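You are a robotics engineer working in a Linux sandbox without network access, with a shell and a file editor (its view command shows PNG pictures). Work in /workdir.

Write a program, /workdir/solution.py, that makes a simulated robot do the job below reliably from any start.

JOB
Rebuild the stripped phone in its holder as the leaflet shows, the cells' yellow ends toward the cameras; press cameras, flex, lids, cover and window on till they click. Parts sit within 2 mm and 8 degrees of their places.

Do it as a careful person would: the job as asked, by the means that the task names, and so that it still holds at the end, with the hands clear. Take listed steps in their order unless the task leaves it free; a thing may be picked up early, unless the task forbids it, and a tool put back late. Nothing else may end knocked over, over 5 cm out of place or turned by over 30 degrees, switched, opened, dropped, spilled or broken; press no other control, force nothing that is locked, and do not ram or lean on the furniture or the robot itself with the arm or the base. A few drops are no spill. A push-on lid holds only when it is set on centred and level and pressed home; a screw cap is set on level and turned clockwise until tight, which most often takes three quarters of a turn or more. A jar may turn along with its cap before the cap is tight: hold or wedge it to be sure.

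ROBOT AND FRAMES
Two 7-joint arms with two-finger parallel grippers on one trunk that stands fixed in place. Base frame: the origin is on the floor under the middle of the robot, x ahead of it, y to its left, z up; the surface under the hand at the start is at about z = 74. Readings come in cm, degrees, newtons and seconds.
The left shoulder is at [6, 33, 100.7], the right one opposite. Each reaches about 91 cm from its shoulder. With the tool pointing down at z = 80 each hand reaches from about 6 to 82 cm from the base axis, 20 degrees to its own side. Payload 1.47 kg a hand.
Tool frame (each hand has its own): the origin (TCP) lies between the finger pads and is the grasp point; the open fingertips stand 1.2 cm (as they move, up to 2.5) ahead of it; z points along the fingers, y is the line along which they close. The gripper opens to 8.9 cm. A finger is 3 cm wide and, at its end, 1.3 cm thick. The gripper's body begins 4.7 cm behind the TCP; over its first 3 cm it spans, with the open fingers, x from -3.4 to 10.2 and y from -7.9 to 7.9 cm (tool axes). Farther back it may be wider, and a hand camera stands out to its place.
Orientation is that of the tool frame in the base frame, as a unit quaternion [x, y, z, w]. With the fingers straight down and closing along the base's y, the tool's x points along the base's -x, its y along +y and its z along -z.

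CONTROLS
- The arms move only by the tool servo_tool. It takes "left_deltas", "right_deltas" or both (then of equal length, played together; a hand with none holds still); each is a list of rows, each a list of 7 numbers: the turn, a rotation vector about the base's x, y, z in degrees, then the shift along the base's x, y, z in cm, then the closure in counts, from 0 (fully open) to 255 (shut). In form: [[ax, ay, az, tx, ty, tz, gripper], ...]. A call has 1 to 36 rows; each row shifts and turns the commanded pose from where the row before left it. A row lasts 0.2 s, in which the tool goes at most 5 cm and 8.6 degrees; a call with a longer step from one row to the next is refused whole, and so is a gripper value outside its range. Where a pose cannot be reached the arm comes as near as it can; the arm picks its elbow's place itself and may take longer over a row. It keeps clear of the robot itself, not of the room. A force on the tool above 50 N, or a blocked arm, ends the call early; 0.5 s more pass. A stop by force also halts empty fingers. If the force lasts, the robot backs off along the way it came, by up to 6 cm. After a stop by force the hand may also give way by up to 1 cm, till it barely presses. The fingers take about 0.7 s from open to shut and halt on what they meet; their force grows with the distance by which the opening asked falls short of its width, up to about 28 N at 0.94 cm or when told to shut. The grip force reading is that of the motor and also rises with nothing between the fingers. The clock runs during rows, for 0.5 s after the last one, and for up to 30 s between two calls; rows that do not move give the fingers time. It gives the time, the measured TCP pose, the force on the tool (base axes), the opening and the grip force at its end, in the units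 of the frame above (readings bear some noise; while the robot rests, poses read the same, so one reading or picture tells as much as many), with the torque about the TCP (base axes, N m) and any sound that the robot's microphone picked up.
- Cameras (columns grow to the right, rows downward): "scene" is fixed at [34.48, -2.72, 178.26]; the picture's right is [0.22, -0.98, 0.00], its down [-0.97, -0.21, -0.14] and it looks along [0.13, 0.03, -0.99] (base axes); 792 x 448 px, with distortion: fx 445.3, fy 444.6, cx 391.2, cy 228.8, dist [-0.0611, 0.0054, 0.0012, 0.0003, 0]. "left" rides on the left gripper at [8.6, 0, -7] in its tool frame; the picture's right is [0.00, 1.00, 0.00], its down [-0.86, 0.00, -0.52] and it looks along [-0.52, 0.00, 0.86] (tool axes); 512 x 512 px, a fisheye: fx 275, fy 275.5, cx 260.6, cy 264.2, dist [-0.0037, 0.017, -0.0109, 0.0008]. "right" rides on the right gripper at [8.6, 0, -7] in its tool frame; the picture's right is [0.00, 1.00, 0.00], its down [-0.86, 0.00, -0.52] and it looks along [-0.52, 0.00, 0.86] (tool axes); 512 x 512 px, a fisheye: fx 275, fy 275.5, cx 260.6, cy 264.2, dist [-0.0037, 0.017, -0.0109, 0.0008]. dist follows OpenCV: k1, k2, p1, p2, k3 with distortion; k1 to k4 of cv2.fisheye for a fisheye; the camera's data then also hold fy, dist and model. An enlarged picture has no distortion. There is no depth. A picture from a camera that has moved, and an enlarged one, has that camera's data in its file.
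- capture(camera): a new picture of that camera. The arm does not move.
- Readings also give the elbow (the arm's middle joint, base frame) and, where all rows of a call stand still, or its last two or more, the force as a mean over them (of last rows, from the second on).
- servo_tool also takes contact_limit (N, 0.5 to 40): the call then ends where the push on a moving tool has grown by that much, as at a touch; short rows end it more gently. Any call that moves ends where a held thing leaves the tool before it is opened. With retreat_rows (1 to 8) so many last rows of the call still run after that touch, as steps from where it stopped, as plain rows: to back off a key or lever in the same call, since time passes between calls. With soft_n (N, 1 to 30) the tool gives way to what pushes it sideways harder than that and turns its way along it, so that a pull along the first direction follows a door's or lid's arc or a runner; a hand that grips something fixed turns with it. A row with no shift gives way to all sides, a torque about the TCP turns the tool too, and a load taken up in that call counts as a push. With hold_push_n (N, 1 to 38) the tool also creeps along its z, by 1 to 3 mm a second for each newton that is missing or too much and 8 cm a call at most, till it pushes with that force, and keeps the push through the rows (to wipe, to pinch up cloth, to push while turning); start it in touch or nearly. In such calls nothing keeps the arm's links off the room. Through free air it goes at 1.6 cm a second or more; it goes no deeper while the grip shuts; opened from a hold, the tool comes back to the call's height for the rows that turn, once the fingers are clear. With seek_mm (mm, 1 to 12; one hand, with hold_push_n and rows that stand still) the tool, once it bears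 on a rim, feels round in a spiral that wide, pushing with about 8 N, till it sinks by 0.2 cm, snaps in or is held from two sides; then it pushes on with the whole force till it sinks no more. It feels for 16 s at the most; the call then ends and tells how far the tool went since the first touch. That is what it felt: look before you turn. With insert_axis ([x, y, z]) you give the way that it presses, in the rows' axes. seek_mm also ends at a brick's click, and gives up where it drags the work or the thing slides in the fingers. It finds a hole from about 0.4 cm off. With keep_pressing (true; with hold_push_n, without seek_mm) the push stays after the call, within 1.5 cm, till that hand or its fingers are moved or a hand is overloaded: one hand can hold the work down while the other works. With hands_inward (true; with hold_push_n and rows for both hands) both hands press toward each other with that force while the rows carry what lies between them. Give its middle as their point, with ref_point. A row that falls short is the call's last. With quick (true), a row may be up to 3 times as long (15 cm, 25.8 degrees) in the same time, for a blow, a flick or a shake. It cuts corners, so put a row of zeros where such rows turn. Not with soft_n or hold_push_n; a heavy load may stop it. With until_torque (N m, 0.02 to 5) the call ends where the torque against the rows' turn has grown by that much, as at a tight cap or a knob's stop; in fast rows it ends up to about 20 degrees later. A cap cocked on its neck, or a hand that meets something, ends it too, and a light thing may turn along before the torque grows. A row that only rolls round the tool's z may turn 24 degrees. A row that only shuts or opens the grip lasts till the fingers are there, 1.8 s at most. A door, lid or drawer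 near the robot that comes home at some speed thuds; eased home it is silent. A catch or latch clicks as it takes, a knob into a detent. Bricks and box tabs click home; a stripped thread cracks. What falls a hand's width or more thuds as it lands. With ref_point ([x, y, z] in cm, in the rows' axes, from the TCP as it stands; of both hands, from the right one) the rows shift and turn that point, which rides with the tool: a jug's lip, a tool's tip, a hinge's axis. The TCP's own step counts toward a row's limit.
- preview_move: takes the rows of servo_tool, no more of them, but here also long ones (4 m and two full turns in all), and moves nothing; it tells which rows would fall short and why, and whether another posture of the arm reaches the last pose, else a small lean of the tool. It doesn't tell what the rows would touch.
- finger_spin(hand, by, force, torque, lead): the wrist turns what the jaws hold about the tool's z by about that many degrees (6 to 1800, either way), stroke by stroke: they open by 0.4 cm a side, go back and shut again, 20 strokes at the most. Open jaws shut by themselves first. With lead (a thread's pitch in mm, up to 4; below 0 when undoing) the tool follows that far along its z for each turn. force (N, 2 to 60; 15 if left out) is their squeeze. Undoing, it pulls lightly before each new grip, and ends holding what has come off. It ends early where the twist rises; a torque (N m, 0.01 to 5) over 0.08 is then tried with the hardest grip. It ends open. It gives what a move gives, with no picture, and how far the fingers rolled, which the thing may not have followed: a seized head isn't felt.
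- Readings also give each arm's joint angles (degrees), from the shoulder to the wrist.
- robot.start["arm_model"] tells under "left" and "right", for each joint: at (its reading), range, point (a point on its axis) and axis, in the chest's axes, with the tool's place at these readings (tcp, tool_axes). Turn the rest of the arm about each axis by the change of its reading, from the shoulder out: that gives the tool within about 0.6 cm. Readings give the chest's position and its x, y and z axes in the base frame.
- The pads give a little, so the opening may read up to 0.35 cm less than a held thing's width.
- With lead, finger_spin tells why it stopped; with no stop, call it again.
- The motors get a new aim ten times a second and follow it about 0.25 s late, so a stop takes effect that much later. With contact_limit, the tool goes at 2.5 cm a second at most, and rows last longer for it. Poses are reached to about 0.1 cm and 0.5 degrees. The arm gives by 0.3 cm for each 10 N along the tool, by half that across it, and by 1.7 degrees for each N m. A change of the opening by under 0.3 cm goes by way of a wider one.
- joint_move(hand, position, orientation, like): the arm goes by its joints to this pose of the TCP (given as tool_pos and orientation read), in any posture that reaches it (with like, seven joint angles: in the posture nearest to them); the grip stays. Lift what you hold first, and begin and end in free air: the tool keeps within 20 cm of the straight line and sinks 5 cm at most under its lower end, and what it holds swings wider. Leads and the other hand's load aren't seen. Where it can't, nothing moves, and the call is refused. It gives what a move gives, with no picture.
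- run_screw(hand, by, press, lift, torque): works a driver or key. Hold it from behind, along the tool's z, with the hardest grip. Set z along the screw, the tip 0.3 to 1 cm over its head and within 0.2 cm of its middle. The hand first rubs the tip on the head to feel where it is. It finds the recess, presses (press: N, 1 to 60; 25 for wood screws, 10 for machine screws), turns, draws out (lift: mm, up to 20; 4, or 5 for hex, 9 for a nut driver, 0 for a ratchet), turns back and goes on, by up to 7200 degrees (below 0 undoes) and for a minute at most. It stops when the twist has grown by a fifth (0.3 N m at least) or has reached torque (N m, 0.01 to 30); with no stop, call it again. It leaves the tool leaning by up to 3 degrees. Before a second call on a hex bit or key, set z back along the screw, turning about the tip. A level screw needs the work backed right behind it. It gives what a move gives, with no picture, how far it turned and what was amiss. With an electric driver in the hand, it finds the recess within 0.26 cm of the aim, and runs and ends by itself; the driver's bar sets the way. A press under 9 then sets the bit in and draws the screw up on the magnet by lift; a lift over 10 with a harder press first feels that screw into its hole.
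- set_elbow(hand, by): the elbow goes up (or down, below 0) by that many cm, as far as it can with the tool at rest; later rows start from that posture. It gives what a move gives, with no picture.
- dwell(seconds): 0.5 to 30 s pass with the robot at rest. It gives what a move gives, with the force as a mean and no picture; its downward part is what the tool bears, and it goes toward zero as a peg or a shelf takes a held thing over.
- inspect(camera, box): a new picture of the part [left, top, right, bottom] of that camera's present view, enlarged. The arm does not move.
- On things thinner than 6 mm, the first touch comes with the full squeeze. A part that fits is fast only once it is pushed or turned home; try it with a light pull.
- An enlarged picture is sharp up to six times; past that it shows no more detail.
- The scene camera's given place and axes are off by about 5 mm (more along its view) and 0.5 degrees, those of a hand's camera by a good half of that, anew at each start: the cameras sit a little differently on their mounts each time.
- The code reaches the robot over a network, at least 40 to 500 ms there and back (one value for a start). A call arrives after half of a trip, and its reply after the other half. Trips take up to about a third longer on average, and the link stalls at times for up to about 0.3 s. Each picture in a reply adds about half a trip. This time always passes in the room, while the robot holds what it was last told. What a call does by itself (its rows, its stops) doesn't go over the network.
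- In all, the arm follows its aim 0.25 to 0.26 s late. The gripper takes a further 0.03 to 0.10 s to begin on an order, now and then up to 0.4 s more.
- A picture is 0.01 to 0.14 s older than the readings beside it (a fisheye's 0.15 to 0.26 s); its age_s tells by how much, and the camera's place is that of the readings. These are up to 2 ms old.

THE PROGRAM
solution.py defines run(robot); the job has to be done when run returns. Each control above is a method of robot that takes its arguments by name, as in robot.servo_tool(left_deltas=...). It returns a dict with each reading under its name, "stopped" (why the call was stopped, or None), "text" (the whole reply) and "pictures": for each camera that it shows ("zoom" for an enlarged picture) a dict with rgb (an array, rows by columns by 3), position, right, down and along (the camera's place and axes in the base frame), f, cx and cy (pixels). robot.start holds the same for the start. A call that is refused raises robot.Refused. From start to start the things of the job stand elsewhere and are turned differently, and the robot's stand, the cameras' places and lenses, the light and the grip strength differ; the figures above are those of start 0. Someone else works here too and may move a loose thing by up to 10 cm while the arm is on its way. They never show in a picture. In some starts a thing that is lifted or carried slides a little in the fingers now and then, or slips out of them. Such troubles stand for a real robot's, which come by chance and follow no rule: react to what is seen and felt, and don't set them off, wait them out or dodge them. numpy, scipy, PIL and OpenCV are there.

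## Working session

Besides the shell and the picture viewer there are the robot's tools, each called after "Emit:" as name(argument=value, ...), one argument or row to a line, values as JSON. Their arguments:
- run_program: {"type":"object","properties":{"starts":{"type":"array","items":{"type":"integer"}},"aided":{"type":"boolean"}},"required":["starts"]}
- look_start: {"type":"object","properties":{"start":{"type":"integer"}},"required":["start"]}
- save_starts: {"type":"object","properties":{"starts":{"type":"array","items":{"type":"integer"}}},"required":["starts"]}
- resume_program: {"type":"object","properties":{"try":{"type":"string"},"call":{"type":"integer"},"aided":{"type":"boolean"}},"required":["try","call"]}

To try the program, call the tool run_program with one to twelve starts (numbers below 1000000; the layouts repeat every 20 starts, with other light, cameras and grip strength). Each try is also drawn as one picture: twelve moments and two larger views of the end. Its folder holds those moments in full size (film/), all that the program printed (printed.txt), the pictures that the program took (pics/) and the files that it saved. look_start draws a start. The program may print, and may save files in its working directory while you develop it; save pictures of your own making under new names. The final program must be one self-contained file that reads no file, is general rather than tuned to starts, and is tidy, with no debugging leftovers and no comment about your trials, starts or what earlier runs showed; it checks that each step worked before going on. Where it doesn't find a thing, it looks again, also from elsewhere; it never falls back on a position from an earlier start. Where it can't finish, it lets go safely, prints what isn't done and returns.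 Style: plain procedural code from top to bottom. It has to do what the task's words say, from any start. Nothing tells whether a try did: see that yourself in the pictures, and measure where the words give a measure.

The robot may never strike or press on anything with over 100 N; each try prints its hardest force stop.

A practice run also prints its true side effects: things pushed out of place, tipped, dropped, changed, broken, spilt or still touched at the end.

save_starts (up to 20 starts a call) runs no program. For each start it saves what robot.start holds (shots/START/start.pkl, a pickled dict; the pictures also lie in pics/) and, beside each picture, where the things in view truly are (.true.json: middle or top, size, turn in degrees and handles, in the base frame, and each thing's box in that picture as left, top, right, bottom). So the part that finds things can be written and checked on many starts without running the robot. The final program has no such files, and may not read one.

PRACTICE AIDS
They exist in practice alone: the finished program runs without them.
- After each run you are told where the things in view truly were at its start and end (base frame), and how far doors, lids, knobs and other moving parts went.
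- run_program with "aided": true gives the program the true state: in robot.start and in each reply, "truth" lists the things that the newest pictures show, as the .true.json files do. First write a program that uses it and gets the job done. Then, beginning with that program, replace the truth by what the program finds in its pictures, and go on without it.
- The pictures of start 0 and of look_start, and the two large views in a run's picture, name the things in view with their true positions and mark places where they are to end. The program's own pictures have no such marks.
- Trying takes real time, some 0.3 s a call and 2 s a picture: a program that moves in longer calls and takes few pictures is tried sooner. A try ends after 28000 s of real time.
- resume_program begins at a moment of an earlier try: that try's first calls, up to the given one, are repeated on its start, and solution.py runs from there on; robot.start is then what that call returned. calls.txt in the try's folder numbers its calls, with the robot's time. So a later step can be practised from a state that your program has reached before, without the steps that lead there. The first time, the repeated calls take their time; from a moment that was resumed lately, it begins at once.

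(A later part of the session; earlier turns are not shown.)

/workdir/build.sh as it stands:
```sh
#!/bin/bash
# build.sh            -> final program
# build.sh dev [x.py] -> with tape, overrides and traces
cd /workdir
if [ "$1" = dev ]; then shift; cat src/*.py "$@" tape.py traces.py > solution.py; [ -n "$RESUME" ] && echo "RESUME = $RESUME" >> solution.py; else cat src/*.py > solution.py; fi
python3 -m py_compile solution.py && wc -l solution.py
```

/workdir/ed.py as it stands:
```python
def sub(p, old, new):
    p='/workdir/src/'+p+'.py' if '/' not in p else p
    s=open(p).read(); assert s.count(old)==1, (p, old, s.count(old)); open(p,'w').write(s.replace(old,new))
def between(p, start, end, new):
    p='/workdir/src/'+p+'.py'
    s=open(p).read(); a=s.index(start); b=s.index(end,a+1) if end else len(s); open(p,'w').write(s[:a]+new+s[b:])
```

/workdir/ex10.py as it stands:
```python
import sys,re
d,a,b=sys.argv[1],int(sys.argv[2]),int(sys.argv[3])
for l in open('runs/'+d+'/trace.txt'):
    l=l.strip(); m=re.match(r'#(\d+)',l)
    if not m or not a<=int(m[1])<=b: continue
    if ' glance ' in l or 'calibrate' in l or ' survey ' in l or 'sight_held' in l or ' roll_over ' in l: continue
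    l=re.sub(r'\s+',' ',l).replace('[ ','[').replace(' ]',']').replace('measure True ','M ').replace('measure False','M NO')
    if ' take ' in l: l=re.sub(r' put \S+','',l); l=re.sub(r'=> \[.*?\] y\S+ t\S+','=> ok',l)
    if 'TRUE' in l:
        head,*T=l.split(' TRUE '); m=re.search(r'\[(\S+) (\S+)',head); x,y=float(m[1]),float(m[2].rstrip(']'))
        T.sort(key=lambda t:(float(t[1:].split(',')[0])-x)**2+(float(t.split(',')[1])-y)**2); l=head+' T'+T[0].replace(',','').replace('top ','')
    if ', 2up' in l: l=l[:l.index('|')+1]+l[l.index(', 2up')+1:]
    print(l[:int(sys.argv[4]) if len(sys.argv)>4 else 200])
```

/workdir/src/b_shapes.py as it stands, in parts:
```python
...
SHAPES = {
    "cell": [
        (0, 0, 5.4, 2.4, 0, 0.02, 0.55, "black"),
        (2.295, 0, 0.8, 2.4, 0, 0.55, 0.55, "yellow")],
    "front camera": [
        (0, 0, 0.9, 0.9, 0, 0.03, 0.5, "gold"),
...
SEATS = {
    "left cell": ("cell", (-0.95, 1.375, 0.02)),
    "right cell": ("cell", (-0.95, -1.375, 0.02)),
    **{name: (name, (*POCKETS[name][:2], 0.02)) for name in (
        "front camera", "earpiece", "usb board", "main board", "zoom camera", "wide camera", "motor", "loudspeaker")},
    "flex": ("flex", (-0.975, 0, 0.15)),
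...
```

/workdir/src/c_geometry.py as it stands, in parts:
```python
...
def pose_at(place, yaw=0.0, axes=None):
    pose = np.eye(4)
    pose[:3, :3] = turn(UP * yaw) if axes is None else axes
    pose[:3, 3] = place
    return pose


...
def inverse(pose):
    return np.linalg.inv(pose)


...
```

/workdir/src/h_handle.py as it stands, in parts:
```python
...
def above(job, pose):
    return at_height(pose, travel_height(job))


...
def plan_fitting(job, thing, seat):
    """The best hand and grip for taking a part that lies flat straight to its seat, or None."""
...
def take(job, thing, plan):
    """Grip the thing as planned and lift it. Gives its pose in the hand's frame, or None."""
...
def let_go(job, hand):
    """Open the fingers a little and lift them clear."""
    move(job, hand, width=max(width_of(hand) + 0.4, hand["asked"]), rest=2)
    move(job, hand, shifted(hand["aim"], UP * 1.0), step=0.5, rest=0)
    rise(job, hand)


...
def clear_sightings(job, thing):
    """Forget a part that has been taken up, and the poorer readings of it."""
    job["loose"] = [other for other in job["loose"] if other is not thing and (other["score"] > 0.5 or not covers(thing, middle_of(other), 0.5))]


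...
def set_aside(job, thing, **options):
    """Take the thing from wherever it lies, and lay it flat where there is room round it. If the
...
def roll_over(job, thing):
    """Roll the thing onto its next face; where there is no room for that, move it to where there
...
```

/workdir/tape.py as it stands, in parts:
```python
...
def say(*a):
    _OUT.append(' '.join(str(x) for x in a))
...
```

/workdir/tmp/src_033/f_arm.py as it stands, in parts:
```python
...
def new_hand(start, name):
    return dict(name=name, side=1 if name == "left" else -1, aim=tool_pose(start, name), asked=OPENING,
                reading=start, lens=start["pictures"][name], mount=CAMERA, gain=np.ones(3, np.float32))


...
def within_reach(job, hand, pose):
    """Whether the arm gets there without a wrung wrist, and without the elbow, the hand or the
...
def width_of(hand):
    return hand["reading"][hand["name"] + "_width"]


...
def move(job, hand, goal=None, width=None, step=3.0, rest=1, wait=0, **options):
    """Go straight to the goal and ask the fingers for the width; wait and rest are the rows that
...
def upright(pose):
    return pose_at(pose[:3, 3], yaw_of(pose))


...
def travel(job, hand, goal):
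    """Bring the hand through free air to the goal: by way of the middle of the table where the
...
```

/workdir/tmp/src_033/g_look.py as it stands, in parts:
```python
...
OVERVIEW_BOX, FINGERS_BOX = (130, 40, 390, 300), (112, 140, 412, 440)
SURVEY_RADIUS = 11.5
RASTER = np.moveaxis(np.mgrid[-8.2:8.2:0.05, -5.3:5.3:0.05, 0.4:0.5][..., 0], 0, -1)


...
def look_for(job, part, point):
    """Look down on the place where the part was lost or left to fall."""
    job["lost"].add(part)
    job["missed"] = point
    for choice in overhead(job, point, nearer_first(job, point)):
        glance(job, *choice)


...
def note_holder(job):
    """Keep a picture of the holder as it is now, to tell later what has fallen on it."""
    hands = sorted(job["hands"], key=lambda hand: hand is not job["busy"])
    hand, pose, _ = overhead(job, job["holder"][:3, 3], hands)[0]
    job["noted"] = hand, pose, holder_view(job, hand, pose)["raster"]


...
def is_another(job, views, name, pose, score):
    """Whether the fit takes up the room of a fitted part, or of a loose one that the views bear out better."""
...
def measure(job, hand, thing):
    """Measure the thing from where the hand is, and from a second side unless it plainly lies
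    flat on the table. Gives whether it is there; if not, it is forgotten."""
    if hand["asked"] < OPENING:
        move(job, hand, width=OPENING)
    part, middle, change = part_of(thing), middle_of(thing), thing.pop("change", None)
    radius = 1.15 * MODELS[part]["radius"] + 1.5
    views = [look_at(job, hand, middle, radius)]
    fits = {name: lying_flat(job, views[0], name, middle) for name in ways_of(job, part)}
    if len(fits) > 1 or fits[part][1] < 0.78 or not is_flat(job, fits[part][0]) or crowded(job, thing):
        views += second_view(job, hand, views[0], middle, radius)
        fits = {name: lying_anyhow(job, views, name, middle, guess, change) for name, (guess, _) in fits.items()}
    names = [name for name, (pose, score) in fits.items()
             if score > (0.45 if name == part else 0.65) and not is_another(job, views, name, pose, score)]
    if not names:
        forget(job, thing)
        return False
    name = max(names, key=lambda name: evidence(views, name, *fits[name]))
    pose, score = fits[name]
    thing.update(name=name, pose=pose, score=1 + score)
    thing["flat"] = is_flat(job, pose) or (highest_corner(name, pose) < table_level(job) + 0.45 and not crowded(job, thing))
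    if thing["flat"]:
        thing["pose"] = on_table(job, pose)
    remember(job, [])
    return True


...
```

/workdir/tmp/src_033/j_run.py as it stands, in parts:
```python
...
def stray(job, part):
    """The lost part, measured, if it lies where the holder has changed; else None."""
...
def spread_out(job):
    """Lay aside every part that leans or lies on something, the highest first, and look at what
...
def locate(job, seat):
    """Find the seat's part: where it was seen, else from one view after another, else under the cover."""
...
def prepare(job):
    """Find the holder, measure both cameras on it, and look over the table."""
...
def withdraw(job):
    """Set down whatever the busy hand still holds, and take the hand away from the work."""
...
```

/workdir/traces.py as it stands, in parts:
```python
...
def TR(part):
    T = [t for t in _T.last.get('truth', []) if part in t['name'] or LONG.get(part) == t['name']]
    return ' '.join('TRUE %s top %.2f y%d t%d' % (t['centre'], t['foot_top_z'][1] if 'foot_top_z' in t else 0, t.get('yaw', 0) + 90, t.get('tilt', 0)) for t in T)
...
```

View /workdir/tmp/m.png

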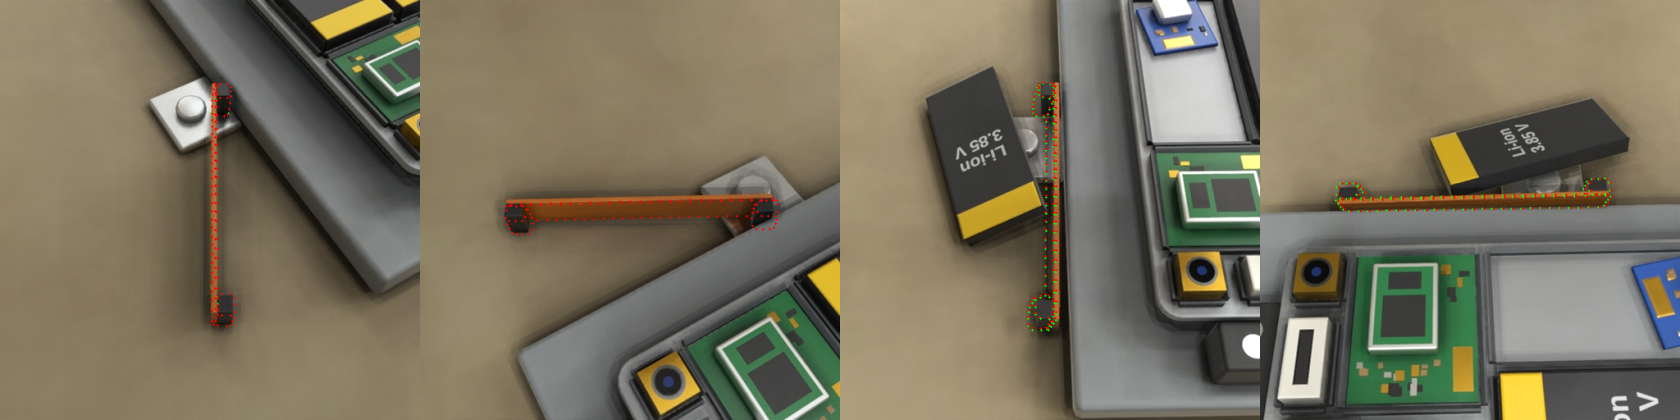

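```bash
cd /workdir && cat > tmp/e1.py <<'EOF'
from ed import *
sub('g_look','''    names = [name for name, (pose, score) in fits.items()
             if score > (0.45 if name == part else 0.65) and not is_another(job, views, name, pose, score)]
''','''    least = {name: 0.45 if name == part else 0.65 if SHAPES[name][0][7] in DRAB else 0.53 for name in fits}
    names = [name for name, (pose, score) in fits.items() if score > least[name] and not is_another(job, views, name, pose, score)]
''')
sub('g_look','''SURVEY_RADIUS = 11.5
''','''SURVEY_RADIUS = 11.5
DRAB = ("black", "silver", "white")     # colours that the holder has too
''')
EOF
PYTHONPATH=. python3 tmp/e1.py && cat > exp11.py <<'EOF'

# lay the flex on its side, and let the cover go beside the phone, to practise recovering them
def run(robot):
    hands = [new_hand(robot.start, name) for name in ("right", "left")]
    job = dict(robot=robot, hands=hands, busy=None, holder=None, filled=[], loose=[], lost=set(), failed=[], slid=[], clicks=0)
    prepare(job); spread_out(job)
    rng = np.random.default_rng(int(job['holder'][0, 3] * 1000))
    def recover(seat):
        part = SEATS[seat][0]
        for _ in range(16):
            thing = (part in job["lost"] and stray(job, part)) or locate(job, seat)
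            if thing is None: break
            elif thing["name"] != part: roll_over(job, thing)
            elif not thing["flat"] or plan_fitting(job, thing, seat) is None: set_aside(job, thing)
            else: say('#%d RECOVERED' % len(_T.log), seat, _, TR(part)); return True
        say('#%d NOT RECOVERED' % len(_T.log), seat, TR(part))
    note_holder(job)
    for seat in ('flex', 'cover', 'flex', 'cover'):
        thing = locate(job, seat)
        plan = thing and plan_fitting(job, thing, seat)
        held = plan and take(job, thing, plan)
        if held is None:
            say('no take'); let_go(job, job['busy']); continue
        hand = plan['hand']; clear_sightings(job, thing)
        for _ in range(50):
            side = rng.choice((-1, 1))
            y = rng.uniform(3.4, 6.5) if seat == 'cover' else rng.uniform(2.8, 4.8)
            goal = job['holder'] @ pose_at((rng.uniform(-3, 3), side * y, 0), rng.uniform(-12, 12) + rng.choice((0, 180))) @ inverse(held)
            goal = above(job, upright(goal))
            if within_reach(job, hand, goal): break
        travel(job, hand, goal)
        move(job, hand, width=width_of(hand) + 0.5, rest=4)
        say('#%d DROP' % len(_T.log), seat, (goal @ held - job['holder'])[:2, 3])
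        look_for(job, seat, hand['aim'][:3, 3])
        if not recover(seat): break
        job['lost'].discard(seat)
    withdraw(job)
EOF
./build.sh dev exp11.py
```

```text
2188 solution.py
```

Emit:
run_program(
  starts=[64,65,68,63,70,72],
  aided=true,
)

```text
start 64: the program ran to its end; ended at 1347 s after 471 calls; force stops 1, the hardest at 50 N; side effects: none; picture: runs/035_start64/film.png
truly, at the start (base frame, cm): battery cell middle [38.7, 11.7, 74.3], turned -6.0 degrees; battery cell middle [46.5, 11.7, 74.3], turned 147.0 degrees; earpiece middle [39.6, -13.8, 74.3], turned -166.0 degrees; main board middle [46.5, -17.7, 74.3], turned -167.0 degrees; usb board middle [25.1, -13.9, 74.3], turned 101.0 degrees; loudspeaker middle [24.7, -2.4, 74.3], turned 93.0 degrees; vibration motor middle [32.6, -20.4, 74.3], turned 69.0 degrees; front camera middle [33.9, 6.5, 74.3], turned -25.0 degrees; wide camera middle [25.3, 7.4, 74.4], turned -5.0 degrees; zoom camera middle [54.1, 17.7, 74.4], turned 175.0 degrees; flex bridge middle [58.1, -16.8, 74.3], turned 84.0 degrees; copper shield lid middle [35.2, 17.3, 74.2], turned -10.0 degrees; speaker lid middle [51.9, -21.0, 74.2], turned -81.0 degrees; teal back cover middle [32.2, -32.3, 74.5], turned 120.0 degrees; camera window middle [34.3, -16.0, 74.2], turned 25.0 degrees; parts rest middle [53.5, -5.0, 74.5], turned -90.0 degrees
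truly, at the end (base frame, cm): battery cell middle [38.7, 11.7, 74.3], turned -6.0 degrees; battery cell middle [46.5, 11.7, 74.3], turned 147.0 degrees; earpiece middle [39.2, -17.1, 74.3], turned -178.0 degrees; main board middle [46.5, -17.7, 74.3], turned -167.0 degrees; usb board middle [25.1, -13.9, 74.3], turned 101.0 degrees; loudspeaker middle [24.7, -2.4, 74.3], turned 93.0 degrees; vibration motor middle [32.6, -20.4, 74.3], turned 69.0 degrees; front camera middle [33.9, 6.5, 74.3], turned -25.0 degrees; wide camera middle [25.3, 7.4, 74.4], turned -5.0 degrees; zoom camera middle [54.1, 17.7, 74.4], turned 175.0 degrees; flex bridge middle [42.1, -24.2, 74.3], turned -170.0 degrees; copper shield lid middle [35.2, 17.3, 74.2], turned -10.0 degrees; speaker lid middle [51.9, -21.0, 74.2], turned -81.0 degrees; teal back cover middle [38.7, -13.7, 74.8], turned -83.0 degrees; camera window middle [34.5, -19.2, 74.2], turned 29.0 degrees; laminating mould middle [33.0, 57.5, 76.6], turned -90.0 degrees
cpu 565 calls 471 t 1346

start 65: the program ran to its end; ended at 1729 s after 791 calls; force stops 0; side effects: none; picture: runs/035_start65/film.png
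truly, at the start (base frame, cm): battery cell middle [32.1, 29.3, 74.3], turned 58.0 degrees; battery cell middle [55.6, 12.2, 74.3], turned -67.0 degrees; earpiece middle [25.8, -10.9, 74.3], turned 9.0 degrees; main board middle [42.0, 20.2, 74.3], turned -164.0 degrees; usb board middle [30.7, 8.9, 74.3], turned -53.0 degrees; loudspeaker middle [44.0, 9.8, 74.3], turned -143.0 degrees; vibration motor middle [28.1, 21.2, 74.3], turned -93.0 degrees; wide camera middle [60.5, -5.9, 74.4], turned -7.0 degrees; zoom camera middle [32.0, 16.7, 74.4], turned -144.0 degrees; flex bridge middle [45.3, -15.8, 74.3], turned -114.0 degrees; copper shield lid middle [55.4, -11.2, 74.2], turned -16.0 degrees; speaker lid middle [42.3, 26.5, 74.2], turned 9.0 degrees; teal back cover middle [33.6, -18.9, 74.5], turned 5.0 degrees; camera window middle [62.9, 0.2, 74.2], turned 63.0 degrees; end guide middle [26.8, 42.5, 75.1], turned -87.0 degrees; end guide middle [33.0, 42.6, 75.1], turned -94.0 degrees
truly, at the end (base frame, cm): battery cell middle [32.1, 29.3, 74.3], turned 58.0 degrees; battery cell middle [55.6, 12.2, 74.3], turned -67.0 degrees; earpiece middle [25.8, -10.9, 74.3], turned 9.0 degrees; main board middle [42.0, 20.2, 74.3], turned -164.0 degrees; usb board middle [29.4, 9.6, 74.3], turned -41.0 degrees; loudspeaker middle [44.4, 11.6, 74.3], turned -148.0 degrees; vibration motor middle [28.1, 21.2, 74.3], turned -93.0 degrees; wide camera middle [60.5, -5.9, 74.4], turned -7.0 degrees; zoom camera middle [32.0, 16.7, 74.4], turned -144.0 degrees; flex bridge middle [33.6, -15.3, 74.3], turned 0.0 degrees; copper shield lid middle [55.4, -11.2, 74.2], turned -16.0 degrees; speaker lid middle [42.3, 26.5, 74.2], turned 9.0 degrees; teal back cover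 middle [43.2, -15.7, 74.5], turned 152.0 degrees; camera window middle [62.9, 0.2, 74.2], turned 63.0 degrees; parts rest middle [53.5, 0.0, 74.5], turned -90.0 degrees
cpu 529 calls 791 t 1729

start 68: the program ran to its end; ended at 481 s after 211 calls; force stops 0; side effects: none; picture: runs/035_start68/film.png
truly, at the start (base frame, cm): battery cell middle [26.3, 3.1, 74.3], turned 31.0 degrees; battery cell middle [45.6, 18.9, 74.3], turned 95.0 degrees; earpiece middle [56.9, 7.6, 74.3], turned -21.0 degrees; main board middle [43.2, 10.9, 74.3], turned 50.0 degrees; usb board middle [28.3, 17.7, 74.3], turned 99.0 degrees; loudspeaker middle [61.5, -0.2, 74.3], turned -93.0 degrees; vibration motor middle [28.0, -13.8, 74.3], turned -98.0 degrees; front camera middle [26.3, 25.3, 74.3], turned 8.0 degrees; wide camera middle [35.3, 4.8, 74.4], turned -17.0 degrees; zoom camera middle [40.3, 3.9, 74.4], turned 83.0 degrees; flex bridge middle [28.5, -30.7, 74.3], turned 123.0 degrees; copper shield lid middle [25.7, -4.1, 74.2], turned -13.0 degrees; speaker lid middle [57.2, -19.7, 74.2], turned -80.0 degrees; teal back cover middle [41.1, -24.9, 74.5], turned -50.0 degrees; camera window middle [34.4, 16.1, 74.2], turned 169.0 degrees; parts rest middle [53.5, -5.0, 74.5], turned -90.0 degrees
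truly, at the end (base frame, cm): battery cell middle [26.3, 3.1, 74.3], turned 31.0 degrees; battery cell middle [45.6, 18.9, 74.3], turned 95.0 degrees; earpiece middle [56.9, 7.6, 74.3], turned -21.0 degrees; main board middle [43.2, 10.9, 74.3], turned 50.0 degrees; usb board middle [28.3, 17.7, 74.3], turned 99.0 degrees; loudspeaker middle [61.5, -0.2, 74.3], turned -93.0 degrees; vibration motor middle [28.0, -13.8, 74.3], turned -98.0 degrees; front camera middle [26.3, 25.3, 74.3], turned 8.0 degrees; wide camera middle [35.3, 4.8, 74.4], turned -17.0 degrees; zoom camera middle [40.3, 3.9, 74.4], turned 83.0 degrees; flex bridge middle [38.1, -7.8, 75.5], turned -90.0 degrees; copper shield lid middle [25.7, -4.1, 74.2], turned -13.0 degrees; speaker lid middle [57.2, -19.7, 74.2], turned -80.0 degrees; teal back cover middle [47.5, -30.9, 74.5], turned 130.0 degrees; camera window middle [34.4, 16.1, 74.2], turned 169.0 degrees; laminating mould middle [33.0, 57.5, 76.6], turned -90.0 degrees
cpu 93 calls 211 t 481

start 63: the program ran to its end; ended at 2204 s after 806 calls; force stops 0; side effects: none; picture: runs/035_start63/film.png
truly, at the start (base frame, cm): battery cell middle [39.6, 10.3, 74.3], turned -26.0 degrees; battery cell middle [70.2, 19.6, 74.3], turned 175.0 degrees; earpiece middle [58.0, 9.8, 74.3], turned 116.0 degrees; main board middle [35.1, -1.2, 74.3], turned -137.0 degrees; usb board middle [33.9, -29.3, 74.3], turned 150.0 degrees; loudspeaker middle [54.6, 11.6, 74.3], turned 162.0 degrees; vibration motor middle [37.0, -12.5, 74.3], turned 6.0 degrees; front camera middle [69.4, 2.2, 74.3], turned -97.0 degrees; wide camera middle [69.4, 8.7, 74.4], turned 9.0 degrees; zoom camera middle [43.2, 3.8,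 74.4], turned 137.0 degrees; flex bridge middle [69.7, -14.8, 74.3], turned 21.0 degrees; copper shield lid middle [61.8, 11.9, 74.2], turned 13.0 degrees; speaker lid middle [73.8, 9.1, 74.2], turned 91.0 degrees; teal back cover middle [55.0, -27.9, 74.5], turned -107.0 degrees; camera window middle [43.6, -17.1, 74.2], turned 117.0 degrees; end guide middle [43.0, 37.6, 75.1], turned -94.0 degrees
truly, at the end (base frame, cm): battery cell middle [39.6, 10.3, 74.3], turned -26.0 degrees; battery cell middle [70.2, 19.6, 74.3], turned 175.0 degrees; earpiece middle [58.0, 9.8, 74.3], turned 116.0 degrees; main board middle [35.1, -1.2, 74.3], turned -137.0 degrees; usb board middle [33.9, -29.3, 74.3], turned 150.0 degrees; loudspeaker middle [54.6, 11.6, 74.3], turned 162.0 degrees; vibration motor middle [37.0, -12.5, 74.3], turned 6.0 degrees; wide camera middle [69.4, 8.7, 74.4], turned 9.0 degrees; zoom camera middle [41.0, 6.3, 74.4], turned 146.0 degrees; flex bridge middle [36.6, -21.1, 74.3], turned 60.0 degrees; copper shield lid middle [61.8, 11.9, 74.2], turned 13.0 degrees; speaker lid middle [73.8, 9.1, 74.2], turned 91.0 degrees; teal back cover middle [48.0, 3.3, 74.6], turned -86.0 degrees; camera window middle [43.6, -17.1, 74.2], turned 117.0 degrees; laminating mould middle [43.0, 57.5, 76.6], turned -90.0 degrees; end guide middle [36.8, 37.5, 75.1], turned -87.0 degrees
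cpu 908 calls 806 t 2204

start 70: the program ran to its end; ended at 696 s after 295 calls; force stops 0; side effects: none; picture: runs/035_start70/film.png
truly, at the start (base frame, cm): battery cell middle [35.1, -21.8, 74.3], turned -180.0 degrees; battery cell middle [37.7, 11.1, 74.3], turned 112.0 degrees; earpiece middle [37.4, 20.8, 74.3], turned 18.0 degrees; main board middle [55.4, 19.5, 74.3], turned -39.0 degrees; usb board middle [32.4, -15.3, 74.3], turned 135.0 degrees; loudspeaker middle [31.4, 3.7, 74.3], turned -88.0 degrees; vibration motor middle [46.5, 17.4, 74.3], turned -50.0 degrees; front camera middle [32.5, -5.1, 74.3], turned 46.0 degrees; wide camera middle [42.0, 1.6, 74.4], turned -99.0 degrees; zoom camera middle [43.1, 7.3, 74.4], turned -9.0 degrees; flex bridge middle [49.9, -17.0, 74.9], turned -174.0 degrees; copper shield lid middle [29.8, -20.3, 74.2], turned -106.0 degrees; speaker lid middle [50.1, -18.6, 74.2], turned -12.0 degrees; teal back cover middle [47.8, -30.0, 74.5], turned -132.0 degrees; camera window middle [57.9, -37.4, 74.2], turned 164.0 degrees; parts rest middle [58.5, -10.0, 74.5], turned -90.0 degrees
truly, at the end (base frame, cm): battery cell middle [35.1, -21.8, 74.3], turned -180.0 degrees; battery cell middle [37.7, 11.1, 74.3], turned 112.0 degrees; earpiece middle [37.4, 20.8, 74.3], turned 18.0 degrees; main board middle [55.4, 19.5, 74.3], turned -39.0 degrees; usb board middle [32.4, -15.3, 74.3], turned 135.0 degrees; loudspeaker middle [31.4, 3.7, 74.3], turned -88.0 degrees; vibration motor middle [46.5, 17.4, 74.3], turned -50.0 degrees; front camera middle [32.5, -5.1, 74.3], turned 46.0 degrees; wide camera middle [42.0, 2.1, 74.4], turned -93.0 degrees; zoom camera middle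 [43.1, 7.3, 74.4], turned -9.0 degrees; flex bridge middle [46.5, -1.9, 74.3], turned -88.0 degrees; copper shield lid middle [29.8, -20.3, 74.2], turned -106.0 degrees; speaker lid middle [50.1, -18.6, 74.2], turned -12.0 degrees; teal back cover middle [45.6, -1.8, 74.6], turned -92.0 degrees; camera window middle [57.9, -37.4, 74.2], turned 164.0 degrees; laminating mould middle [38.0, 52.5, 76.6], turned -90.0 degrees
cpu 246 calls 295 t 696

start 72: the program ran to its end; ended at 1164 s after 598 calls; force stops 0; side effects: none; picture: runs/035_start72/film.png
truly, at the start (base frame, cm): battery cell middle [36.0, 26.7, 74.3], turned -107.0 degrees; battery cell middle [34.4, 6.3, 74.3], turned -145.0 degrees; earpiece middle [40.4, 18.1, 74.3], turned -77.0 degrees; main board middle [35.4, -13.9, 74.3], turned 116.0 degrees; usb board middle [51.7, -18.5, 74.3], turned 32.0 degrees; loudspeaker middle [58.4, -16.1, 74.3], turned -101.0 degrees; vibration motor middle [43.6, -16.4, 74.3], turned -95.0 degrees; front camera middle [51.1, 21.4, 74.3], turned 35.0 degrees; wide camera middle [49.5, 7.6, 74.4], turned -27.0 degrees; zoom camera middle [50.2, 12.5, 74.4], turned 103.0 degrees; flex bridge middle [50.0, -24.9, 74.3], turned -135.0 degrees; copper shield lid middle [36.8, 24.4, 74.6], turned 90.0 degrees; speaker lid middle [44.4, -17.8, 74.5], turned 8.0 degrees; teal back cover middle [51.4, -35.0, 74.5], turned 73.0 degrees; camera window middle [35.9, -27.7, 74.2], turned 82.0 degrees; end guide middle [44.2, 37.5, 75.1], turned -88.0 degrees
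truly, at the end (base frame, cm): battery cell middle [35.8, 26.7, 74.3], turned -107.0 degrees; battery cell middle [34.4, 6.3, 74.3], turned -145.0 degrees; earpiece middle [40.4, 18.1, 74.3], turned -77.0 degrees; main board middle [35.4, -13.9, 74.3], turned 116.0 degrees; usb board middle [51.7, -18.5, 74.3], turned 32.0 degrees; loudspeaker middle [58.4, -16.1, 74.3], turned -101.0 degrees; vibration motor middle [43.7, -16.3, 74.3], turned -94.0 degrees; front camera middle [51.1, 21.4, 74.3], turned 35.0 degrees; wide camera middle [49.5, 7.6, 74.4], turned -27.0 degrees; zoom camera middle [50.2, 12.5, 74.4], turned 103.0 degrees; flex bridge middle [44.4, 10.3, 74.3], turned 0.0 degrees; copper shield lid middle [35.4, 19.0, 74.2], turned -179.0 degrees; speaker lid middle [40.0, -20.4, 74.2], turned 30.0 degrees; teal back cover middle [51.4, -35.0, 74.5], turned 73.0 degrees; camera window middle [35.9, -27.7, 74.2], turned 82.0 degrees; laminating mould middle [38.0, 57.5, 76.6], turned -90.0 degrees
cpu 277 calls 598 t 1164
```

```bash
cd /workdir; grep -E "DROP|RECOVERED|no take" runs/035_*/trace.txt | sed 's/runs.035_start//; s/.trace.txt//' | cut -c1-120; grep -h "50 N\|above" runs/035_start64/trace.txt | cut -c1-200
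```

```text
63:#76 DROP flex [-1.55  4.14]
63:#225 RECOVERED flex 6 TRUE [49.0, 16.6, 74.3] top 74.50 y268 t0
63:#242 DROP cover [2.45 4.7 ]
63:#436 RECOVERED cover 13 TRUE [53.9, -21.1, 74.5] top 75.00 y241 t0
63:#451 DROP flex [ 2.53 -3.  ]
63:#545 RECOVERED flex 3 TRUE [36.6, -21.1, 74.3] top 74.50 y150 t0
63:#560 DROP cover [0.81 5.52]
63:#804 NOT RECOVERED cover TRUE [48.0, 3.3, 74.6] top 75.30 y4 t3
64:#84 DROP flex [-1.55 -4.34]
64:#232 RECOVERED flex 7 TRUE [42.1, -24.2, 74.3] top 74.50 y-80 t0
64:#247 DROP cover [ 0.24 -3.95]
64:#469 NOT RECOVERED cover TRUE [38.7, -13.7, 74.8] top 75.60 y7 t6
65:#86 DROP flex [-2.69 -4.6 ]
65:#137 RECOVERED flex 2 TRUE [35.5, -8.0, 74.3] top 74.50 y180 t0
65:#155 DROP cover [-0.97  5.28]
65:#321 RECOVERED cover 8 TRUE [43.2, -15.7, 74.5] top 75.00 y242 t0
65:#334 DROP flex [ 2.68 -3.25]
65:#789 NOT RECOVERED flex TRUE [33.6, -15.3, 74.3] top 74.50 y90 t180
68:#84 DROP flex [ 2.28 -3.61]
68:#209 NOT RECOVERED flex TRUE [38.1, -7.8, 75.5] top 75.70 y0 t180
70:#116 DROP flex [2.14 4.67]
70:#160 RECOVERED flex 2 TRUE [46.5, -1.9, 74.3] top 74.50 y2 t0
70:#174 DROP cover [1.71 5.  ]
70:#293 NOT RECOVERED cover TRUE [45.6, -1.8, 74.6] top 75.30 y-2 t3
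72:#135 DROP flex [-1.35  3.48]
72:#596 NOT RECOVERED flex TRUE [44.4, 10.3, 74.3] top 74.50 y90 t180
   #383 servo_tool stopped in row 10: the force on the tool passed its limit at 50 N (the readings are from after the stop); the commanded pose is now the measured one
```

```bash
cd /workdir && python3 ex10.py 035_start72 135 330 170; echo; python3 ex10.py 035_start68 84 209 170
```

```text
#135 DROP flex [-1.35 3.48]
#137 look_for flex [42.1 -1.52 81.62]: flex upside down 0.68 [41.3 2.] z0.1; flex 0.40 [24.9 -9.1] z0.0 T[41.2 2.0 74.5] 75.00 y3 t176
#139 changed_patches []
#144 M flex upside down [41.24 1.89 74.19] y3.4 t3.4 raised | 2up 0.72 z-0.3 t3, 2down 0.74 z0.2 t3, 2side 0.36 z1.9 t4 T[41.2 2.0 74.5] 75.00 y3 t176
#152 take flex upside down right take 180 off -0.88 w 0.9 room 0.43/0.00 depth 0.43 gap 0.00 lean 0 slant 1 => ok w 0.99 depth 0.21
#154 joint_move stopped: the held thing left the tool; the commanded pose is now the measured one
#161 look_for flex [45.06 11.39 74.02]: flex upside down 0.62 [43. 9.3] z-0.1; flex 0.40 [24.9 -9.1] z0.0 T[43.1 9.2 74.3] 74.50 y-65 t180
#161 lay_down flex upside down [45. -34. 104.] y-90.0 t0.0
#166 changed_patches []
#171 M flex upside down [43.11 9.22 74.02] y114.6 t0.0 flat | 2up 0.82 z-0.3 t2, 2down 0.76 z0.2 t2, 2side 0.53 z0.2 t30 T[43.1 9.2 74.3] 74.50 y-65 t180
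#180 take flex upside down right take 90 off 0.00 w 0.6 room 0.45/0.00 depth 0.45 gap 0.00 lean 0 slant 0 => ok w 0.48 depth 0.46
#182 joint_move stopped: the held thing left the tool; the commanded pose is now the measured one
#189 look_for flex [42.98 9.28 74.02]: flex upside down 0.66 [42.8 10.] z-0.1; flex 0.40 [24.9 -9.1] z0.0 T[42.8 9.9 74.3] 74.50 y-65 t180
#189 lay_down flex upside down [45. -34. 104.] y-90.0 t0.0
#194 changed_patches []
#199 M flex upside down [42.79 9.9 74.02] y114.6 t0.0 flat | 2up 0.85 z-0.3 t2, 2down 0.76 z0.2 t2, 2side 0.00 z-0.7 t2 T[42.8 9.9 74.3] 74.50 y-65 t180
#208 take flex upside down right take 90 off 0.00 w 0.6 room 0.45/0.00 depth 0.45 gap 0.00 lean 0 slant 0 => ok w 0.46 depth 0.45
#215 lay_down flex upside down [44.45 -23. 81.62] y160.0 t0.0
#217 changed_patches []
#223 M flex upside down [43.21 -26.35 74.02] y70.0 t0.0 flat | 2up 0.00 z-0.5 t1, 2down 0.77 z0.0 t1, 2side 0.41 z0.6 t18 T[43.3 -26.3 74.3] 74.50 y250 t180
#233 take flex upside down right take 90 off 0.00 w 0.6 room 0.45/0.00 depth 0.45 gap 0.00 lean 0 slant 0 => ok w 0.48 depth 0.43
#237 servo_tool stopped in row 3: the held thing left the tool; the commanded pose is now the measured one
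#245 look_for flex [44.41 10.47 74.02]: flex upside down 0.65 [44.4 10.2] z-0.3; flex 0.40 [24.9 -9.1] z0.0 T[44.4 10.3 74.3] 74.50 y90 t180
#245 lay_down flex upside down [45. -34. 104.] y-90.0 t0.0
#250 changed_patches []
#255 M flex upside down [44.28 10.36 74.02] y89.9 t0.0 flat | 2up 0.83 z-0.2 t3, 2down 0.74 z0.3 t3, 2side 0.37 z-0.4 t29 T[44.4 10.3 74.3] 74.50 y90 t180
#267 take flex upside down left take 180 off -1.93 w 1.0 room 0.50/0.00 depth 0.50 gap 0.00 lean 65 slant 0 => None w 1.44
#275 look_for flex [44.28 10.36 74.27]: flex upside down 0.66 [44.3 10.3] z-0.0; flex 0.40 [24.9 -9.1] z0.0 T[44.4 10.3 74.3] 74.50 y90 t180
#280 changed_patches []
#284 M flex upside down [44.41 10.29 74.02] y89.7 t0.0 flat | 2up 0.00 z-0.6 t1, 2down 0.77 z-0.1 t1, 2side 0.52 z0.5 t20 T[44.4 10.3 74.3] 74.50 y90 t180
#296 take flex upside down left take 180 off -1.93 w 1.0 room 0.50/0.00 depth 0.50 gap 0.00 lean 65 slant 0 => None w 1.46
#304 look_for flex [44.41 10.29 74.27]: flex upside down 0.69 [44.4 10.4] z-0.3; flex 0.40 [24.9 -9.1] z0.0 T[44.4 10.3 74.3] 74.50 y90 t180
#309 changed_patches []
#313 M flex upside down [44.37 10.32 74.02] y89.8 t0.0 flat | 2up 0.86 z-0.4 t1, 2down 0.77 z0.1 t1, 2side 0.44 z-0.3 t19 T[44.4 10.3 74.3] 74.50 y90 t180
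#325 take flex upside down left take 180 off -1.93 w 1.0 room 0.50/0.00 depth 0.50 gap 0.00 lean 65 slant 0 => None w 1.43

#84 DROP flex [2.28 -3.61]
#86 look_for flex [40.78 -8.52 81.59]: flex on its side 0.36 [40.4 -9.1] z0.2 T[39.9 -8.9 75.7] 76.20 y2 t90
#88 changed_patches [(2340, [1.3, -4.0], [7.0, 1.3])]
#93 M flex on its side [39.74 -9.11 75.14] y98.0 t4.9 raised | 2up 0.15 z1.4 t16, 2down 0.28 z1.2 t2, 2side 0.62 z1.1 t5 T[39.9 -8.9 75.7] 76.20 y2 t90
#100 press [1.21 -4.09] 3 drag [-1.01 -2.29 0.] clicks 0
#100 slide_clear flex on its side 0.49 [39.2 -10.2]
#102 changed_patches [(2519, [0.8, -3.7], [7.2, 1.4])]
#107 M flex upside down [39.58 -8.77 75.45] y7.9 t2.0 raised | 2up 0.52 z1.1 t18, 2down 0.61 z1.5 t2, 2side 0.32 z2.3 t37 T[39.6 -8.9 75.5] 75.70 y8 t180
#113 push flex upside down 1.61 [39.6 -8.8] [-0.26 -0.97 0.] [38.86, -10.23, 81.59]
#113 slide_clear flex upside down 0.49 [39.3 -9.9]
#116 changed_patches []
#190 M cover [41.1 -24.81 73.99] y40.4 t0.0 flat | up 0.90 z0.2 t0 T[41.1 -24.9 74.5] 75.00 y40 t0
#199 take cover right take 180 off 0.00 w 5.9 room 0.95/0.00 depth 0.60 gap 0.00 lean 0 slant 0 => ok w 5.94 depth 0.72
#207 lay_down cover [47.51 -30.93 81.59] y40.0 t0.0Traceback (most recent call last):
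  File "/workdir/ex10.py", line 10, in <module>
    head,*T=l.split(' TRUE '); m=re.search(r'\[(\S+) (\S+)',head); x,y=float(m[1]),float(m[2].rstrip(']'))
                                                                             ~^^^
TypeError: 'NoneType' object is not subscriptable
```

```bash
cd /workdir && sed -i "s/if 'TRUE' in l:/if ' TRUE ' in l and 'RECOVERED' not in l:/" ex10.py && python3 ex10.py 035_start64 84 470 150 | grep -v "changed_p\|look_for\|slide_clear" | sed 's/| 2up.* T\[/ T[/'; echo; python3 ex10.py 035_start70 174 300 170 | grep -v "changed_p\|look_for\|slide_clear"
```

```text
#84 DROP flex [-1.55 -4.34]
#95 M flex upside down [37.17 -9.32 75.81] y171.3 t1.2 raised  T[37.0 -9.3 75.5] 75.70 y171
#102 take flex upside down right take 90 off 1.01 w 0.6 room 0.44/0.00 depth 0.44 gap 0.00 lean 0 slant 0 => None w 0.00
#114 M flex upside down [37.13 -9.39 75.69] y171.2 t0.9 raised  T[37.0 -9.3 75.5] 75.70 y17
#121 take flex upside down right take 90 off 1.35 w 0.6 room 0.45/0.00 depth 0.45 gap 0.00 lean 0 slant 0 => None w 0.01
#133 M flex [37.04 -9.39 75.24] y171.2 t0.5 raised  T[37.0 -9.3 75.5] 75.70 y171 t0
#140 press [-1.44 -4.4] 3 drag [0.46 -2.46 0.] clicks 0
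#151 M flex [36.59 -11.19 74.09] y169.5 t14.8 raised  T[37.1 -11.3 74.4] 74.80 y170 t16
#158 press [-1.92 -6.33] 3 drag [0.45 -2.46 0.] clicks 0
#170 M flex [37.74 -13.28 73.93] y168.5 t2.8 raised  T[37.8 -13.2 74.3] 74.50 y168 t0
#178 press [-0.74 -8.26] 3 drag [-1.31 -2.13 0.] clicks 0
#186 M flex [36.95 -15.15 74.04] y169.2 t0.0 flat  T[36.9 -15.1 74.3] 74.50 y169 t0
#193 press [-1.53 -10.16] 3 drag [2.36 0.82 0.] clicks 0
#203 M flex [38.71 -14.41 74.] y169.2 t2.5 raised  T[38.7 -14.3 74.3] 74.50 y169 t0
#212 take flex right take 0 off -3.45 w 1.0 room 0.51/0.00 depth 0.51 gap 0.00 lean 0 slant 3 => ok w 1.00 depth 0.49
#220 lay_down flex [41.48 -21. 81.64] y-80.0 t0.0
#232 M flex [42.09 -24.35 74.04] y99.8 t0.0 flat  T[42.1 -24.2 74.3] 74.50 y-80 t0
#232 RECOVERED flex 7 TRUE [42.1, -24.2, 74.3] top 74.50 y-80 t0
#234 M cover [32.21 -32.32 74.04] y-149.8 t0.0 flat | up 0.86 z0.0 t0 T[32.2 -32.3 74.5] 75.00 y210 t0
#243 take cover right take 0 off 0.00 w 5.9 room 0.95/2.50 depth 0.60 gap 0.00 lean 0 slant 0 => ok w 5.92 depth 0.73
#247 DROP cover [0.24 -3.95]
#257 M cover [38.3 -9.4 75.71] y-2.9 t27.0 raised  T[38.2 -9.6 76.1] 77.90 y-3 t27
#264 press [-0.21 -4.84] 3 drag [-0.09 -2.5 0.] clicks 0
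#271 M cover [38.31 -9.71 75.49] y-2.5 t28.7 raised  T[38.3 -9.9 75.9] 77.70 y-3 t29
#277 push cover 1.78 [38.3 -9.9] [-0.04 -1. 0.] [38.34, -8.53, 81.59]
#284 M cover [38.02 -9.88 75.3] y-3.0 t28.6 raised  T[38.1 -10.0 75.9] 77.70 y-3 t29
#291 press [-0.49 -5.34] 3 drag [-0.24 -2.49 0.] clicks 0
#298 M cover [38.12 -9.83 75.41] y-3.2 t28.9 raised  T[38.1 -9.9 75.9] 77.70 y-3 t29
#304 push cover 1.76 [38.1 -10.1] [-0.07 -1. 0.] [38.1, -8.71, 81.6]
#311 M cover [38.19 -9.89 75.31] y-3.4 t28.6 raised  T[38.2 -10.0 75.9] 77.70 y-3 t29
#318 press [-0.31 -5.35] 3 drag [-0.16 -2.49 0.] clicks 0
#325 M cover [38.14 -9.88 75.36] y-3.0 t28.6 raised  T[38.2 -10.0 75.9] 77.70 y-3 t29
#331 push cover 1.70 [38.1 -10.1] [-0.07 -1. 0.] [38.38, -7.64, 81.91]
#338 M cover [38.2 -10.05 75.48] y-1.4 t28.7 raised  T[38.2 -10.2 75.9] 77.70 y-2 t29
#345 press [-0.29 -5.51] 3 drag [-0.18 -2.49 0.] clicks 0
#352 M cover [38.24 -10.03 75.45] y-1.5 t28.8 raised  T[38.3 -10.2 75.9] 77.70 y-2 t29
#358 push cover 1.78 [38.2 -10.3] [-0.07 -1. 0.] [38.44, -8.86, 81.55]
#365 M cover [38.36 -10.08 75.39] y-1.5 t28.8 raised  T[38.3 -10.2 75.9] 77.70 y-2 t29
#372 press [-0.14 -5.54] 3 drag [-0.05 -2.5 0.] clicks 0
#379 M cover [38.41 -10.02 75.33] y-1.4 t28.6 raised  T[38.4 -10.2 75.9] 77.70 y-1 t29
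#383 servo_tool stopped in row 10: the force on the tool passed its limit at 50 N (the readings are from after the stop); the commanded pose is now th
#385 push cover 1.74 [38.4 -10.2] [-0.02 -1. 0.] [38.37, -6.9, 81.58]
#392 M cover [38.92 -11.81 74.73] y2.7 t12.7 raised  T[38.9 -11.9 75.2] 76.40 y3 t13
#399 press [0.44 -7.02] 3 drag [0. -2.5 0.] clicks 0
#406 M cover [38.97 -11.91 74.66] y2.5 t12.4 raised  T[38.9 -12.0 75.2] 76.40 y3 t13
#412 push cover 1.77 [39. -12.] [0.01 -1. 0.] [45.64, -11.0, 81.54]
#420 M cover [38.31 -12.17 74.79] y0.6 t12.4 raised  T[38.3 -12.2 75.1] 76.30 y1 t13
#428 press [-0.16 -7.38] 3 drag [-0.01 -2.5 0.] clicks 0
#435 M cover [38.37 -12.19 74.64] y0.9 t12.3 raised  T[38.3 -12.3 75.1] 76.30 y1 t13
#442 push cover 1.77 [38.4 -12.3] [0. -1. 0.] [31.58, -11.34, 81.59]
#449 M cover [39.28 -13.23 74.68] y9.1 t9.0 raised  T[39.3 -13.3 75.1] 76.20 y9 t9
#456 press [0.79 -8.38] 3 drag [-0.6 -2.43 0.] clicks 0
#463 M cover [39.24 -13.27 74.65] y8.7 t8.8 raised  T[39.2 -13.4 75.1] 76.20 y9 t9
#469 push cover 1.76 [39.2 -13.3] [-0.23 -0.97 0.] [45.65, -13.47, 81.51]
#469 NOT RECOVERED cover TRUE [38.7, -13.7, 74.8] top 75.60 y7 t6

#174 DROP cover [1.71 5.]
#184 M cover [46.23 -2.77 74.7] y-7.9 t12.3 raised | 2up 0.52 z0.7 t12, 2down 0.36 z0.8 t12 T[46.1 -2.7 75.1] 76.20 y-8 t12
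#191 press [2.76 7.5] 3 drag [0.33 2.48 0.] clicks 0
#198 M cover [46.08 -2.61 74.5] y-7.7 t11.9 raised | 2up 0.48 z0.5 t12, 2down 0.40 z0.8 t9 T[46.1 -2.5 75.1] 76.20 y-8 t12
#204 push cover 1.48 [46.1 -2.5] [0.1 0.99 0.] [52.59, -4.39, 81.8]
#211 M cover [45.92 -2.26 75.15] y-0.0 t4.2 raised | 2up 0.53 z1.2 t4, 2down 0.34 z0.6 t2 T[45.6 -1.8 74.6] 75.30 y-2 t3
#218 take cover right take 180 off 0.00 w 5.9 room 1.04/0.00 depth 0.60 gap 0.00 lean 0 slant 1 => None w 5.47
#228 M NO cover [45.15 -5.57 75.06] y180.0 t0.0 raised | 2up 0.41 z1.2 t5, 2down 0.35 z0.4 t2 T[45.6 -1.8 74.6] 75.30 y-2 t3
#293 NOT RECOVERED cover TRUE [45.6, -1.8, 74.6] top 75.30 y-2 t3
```

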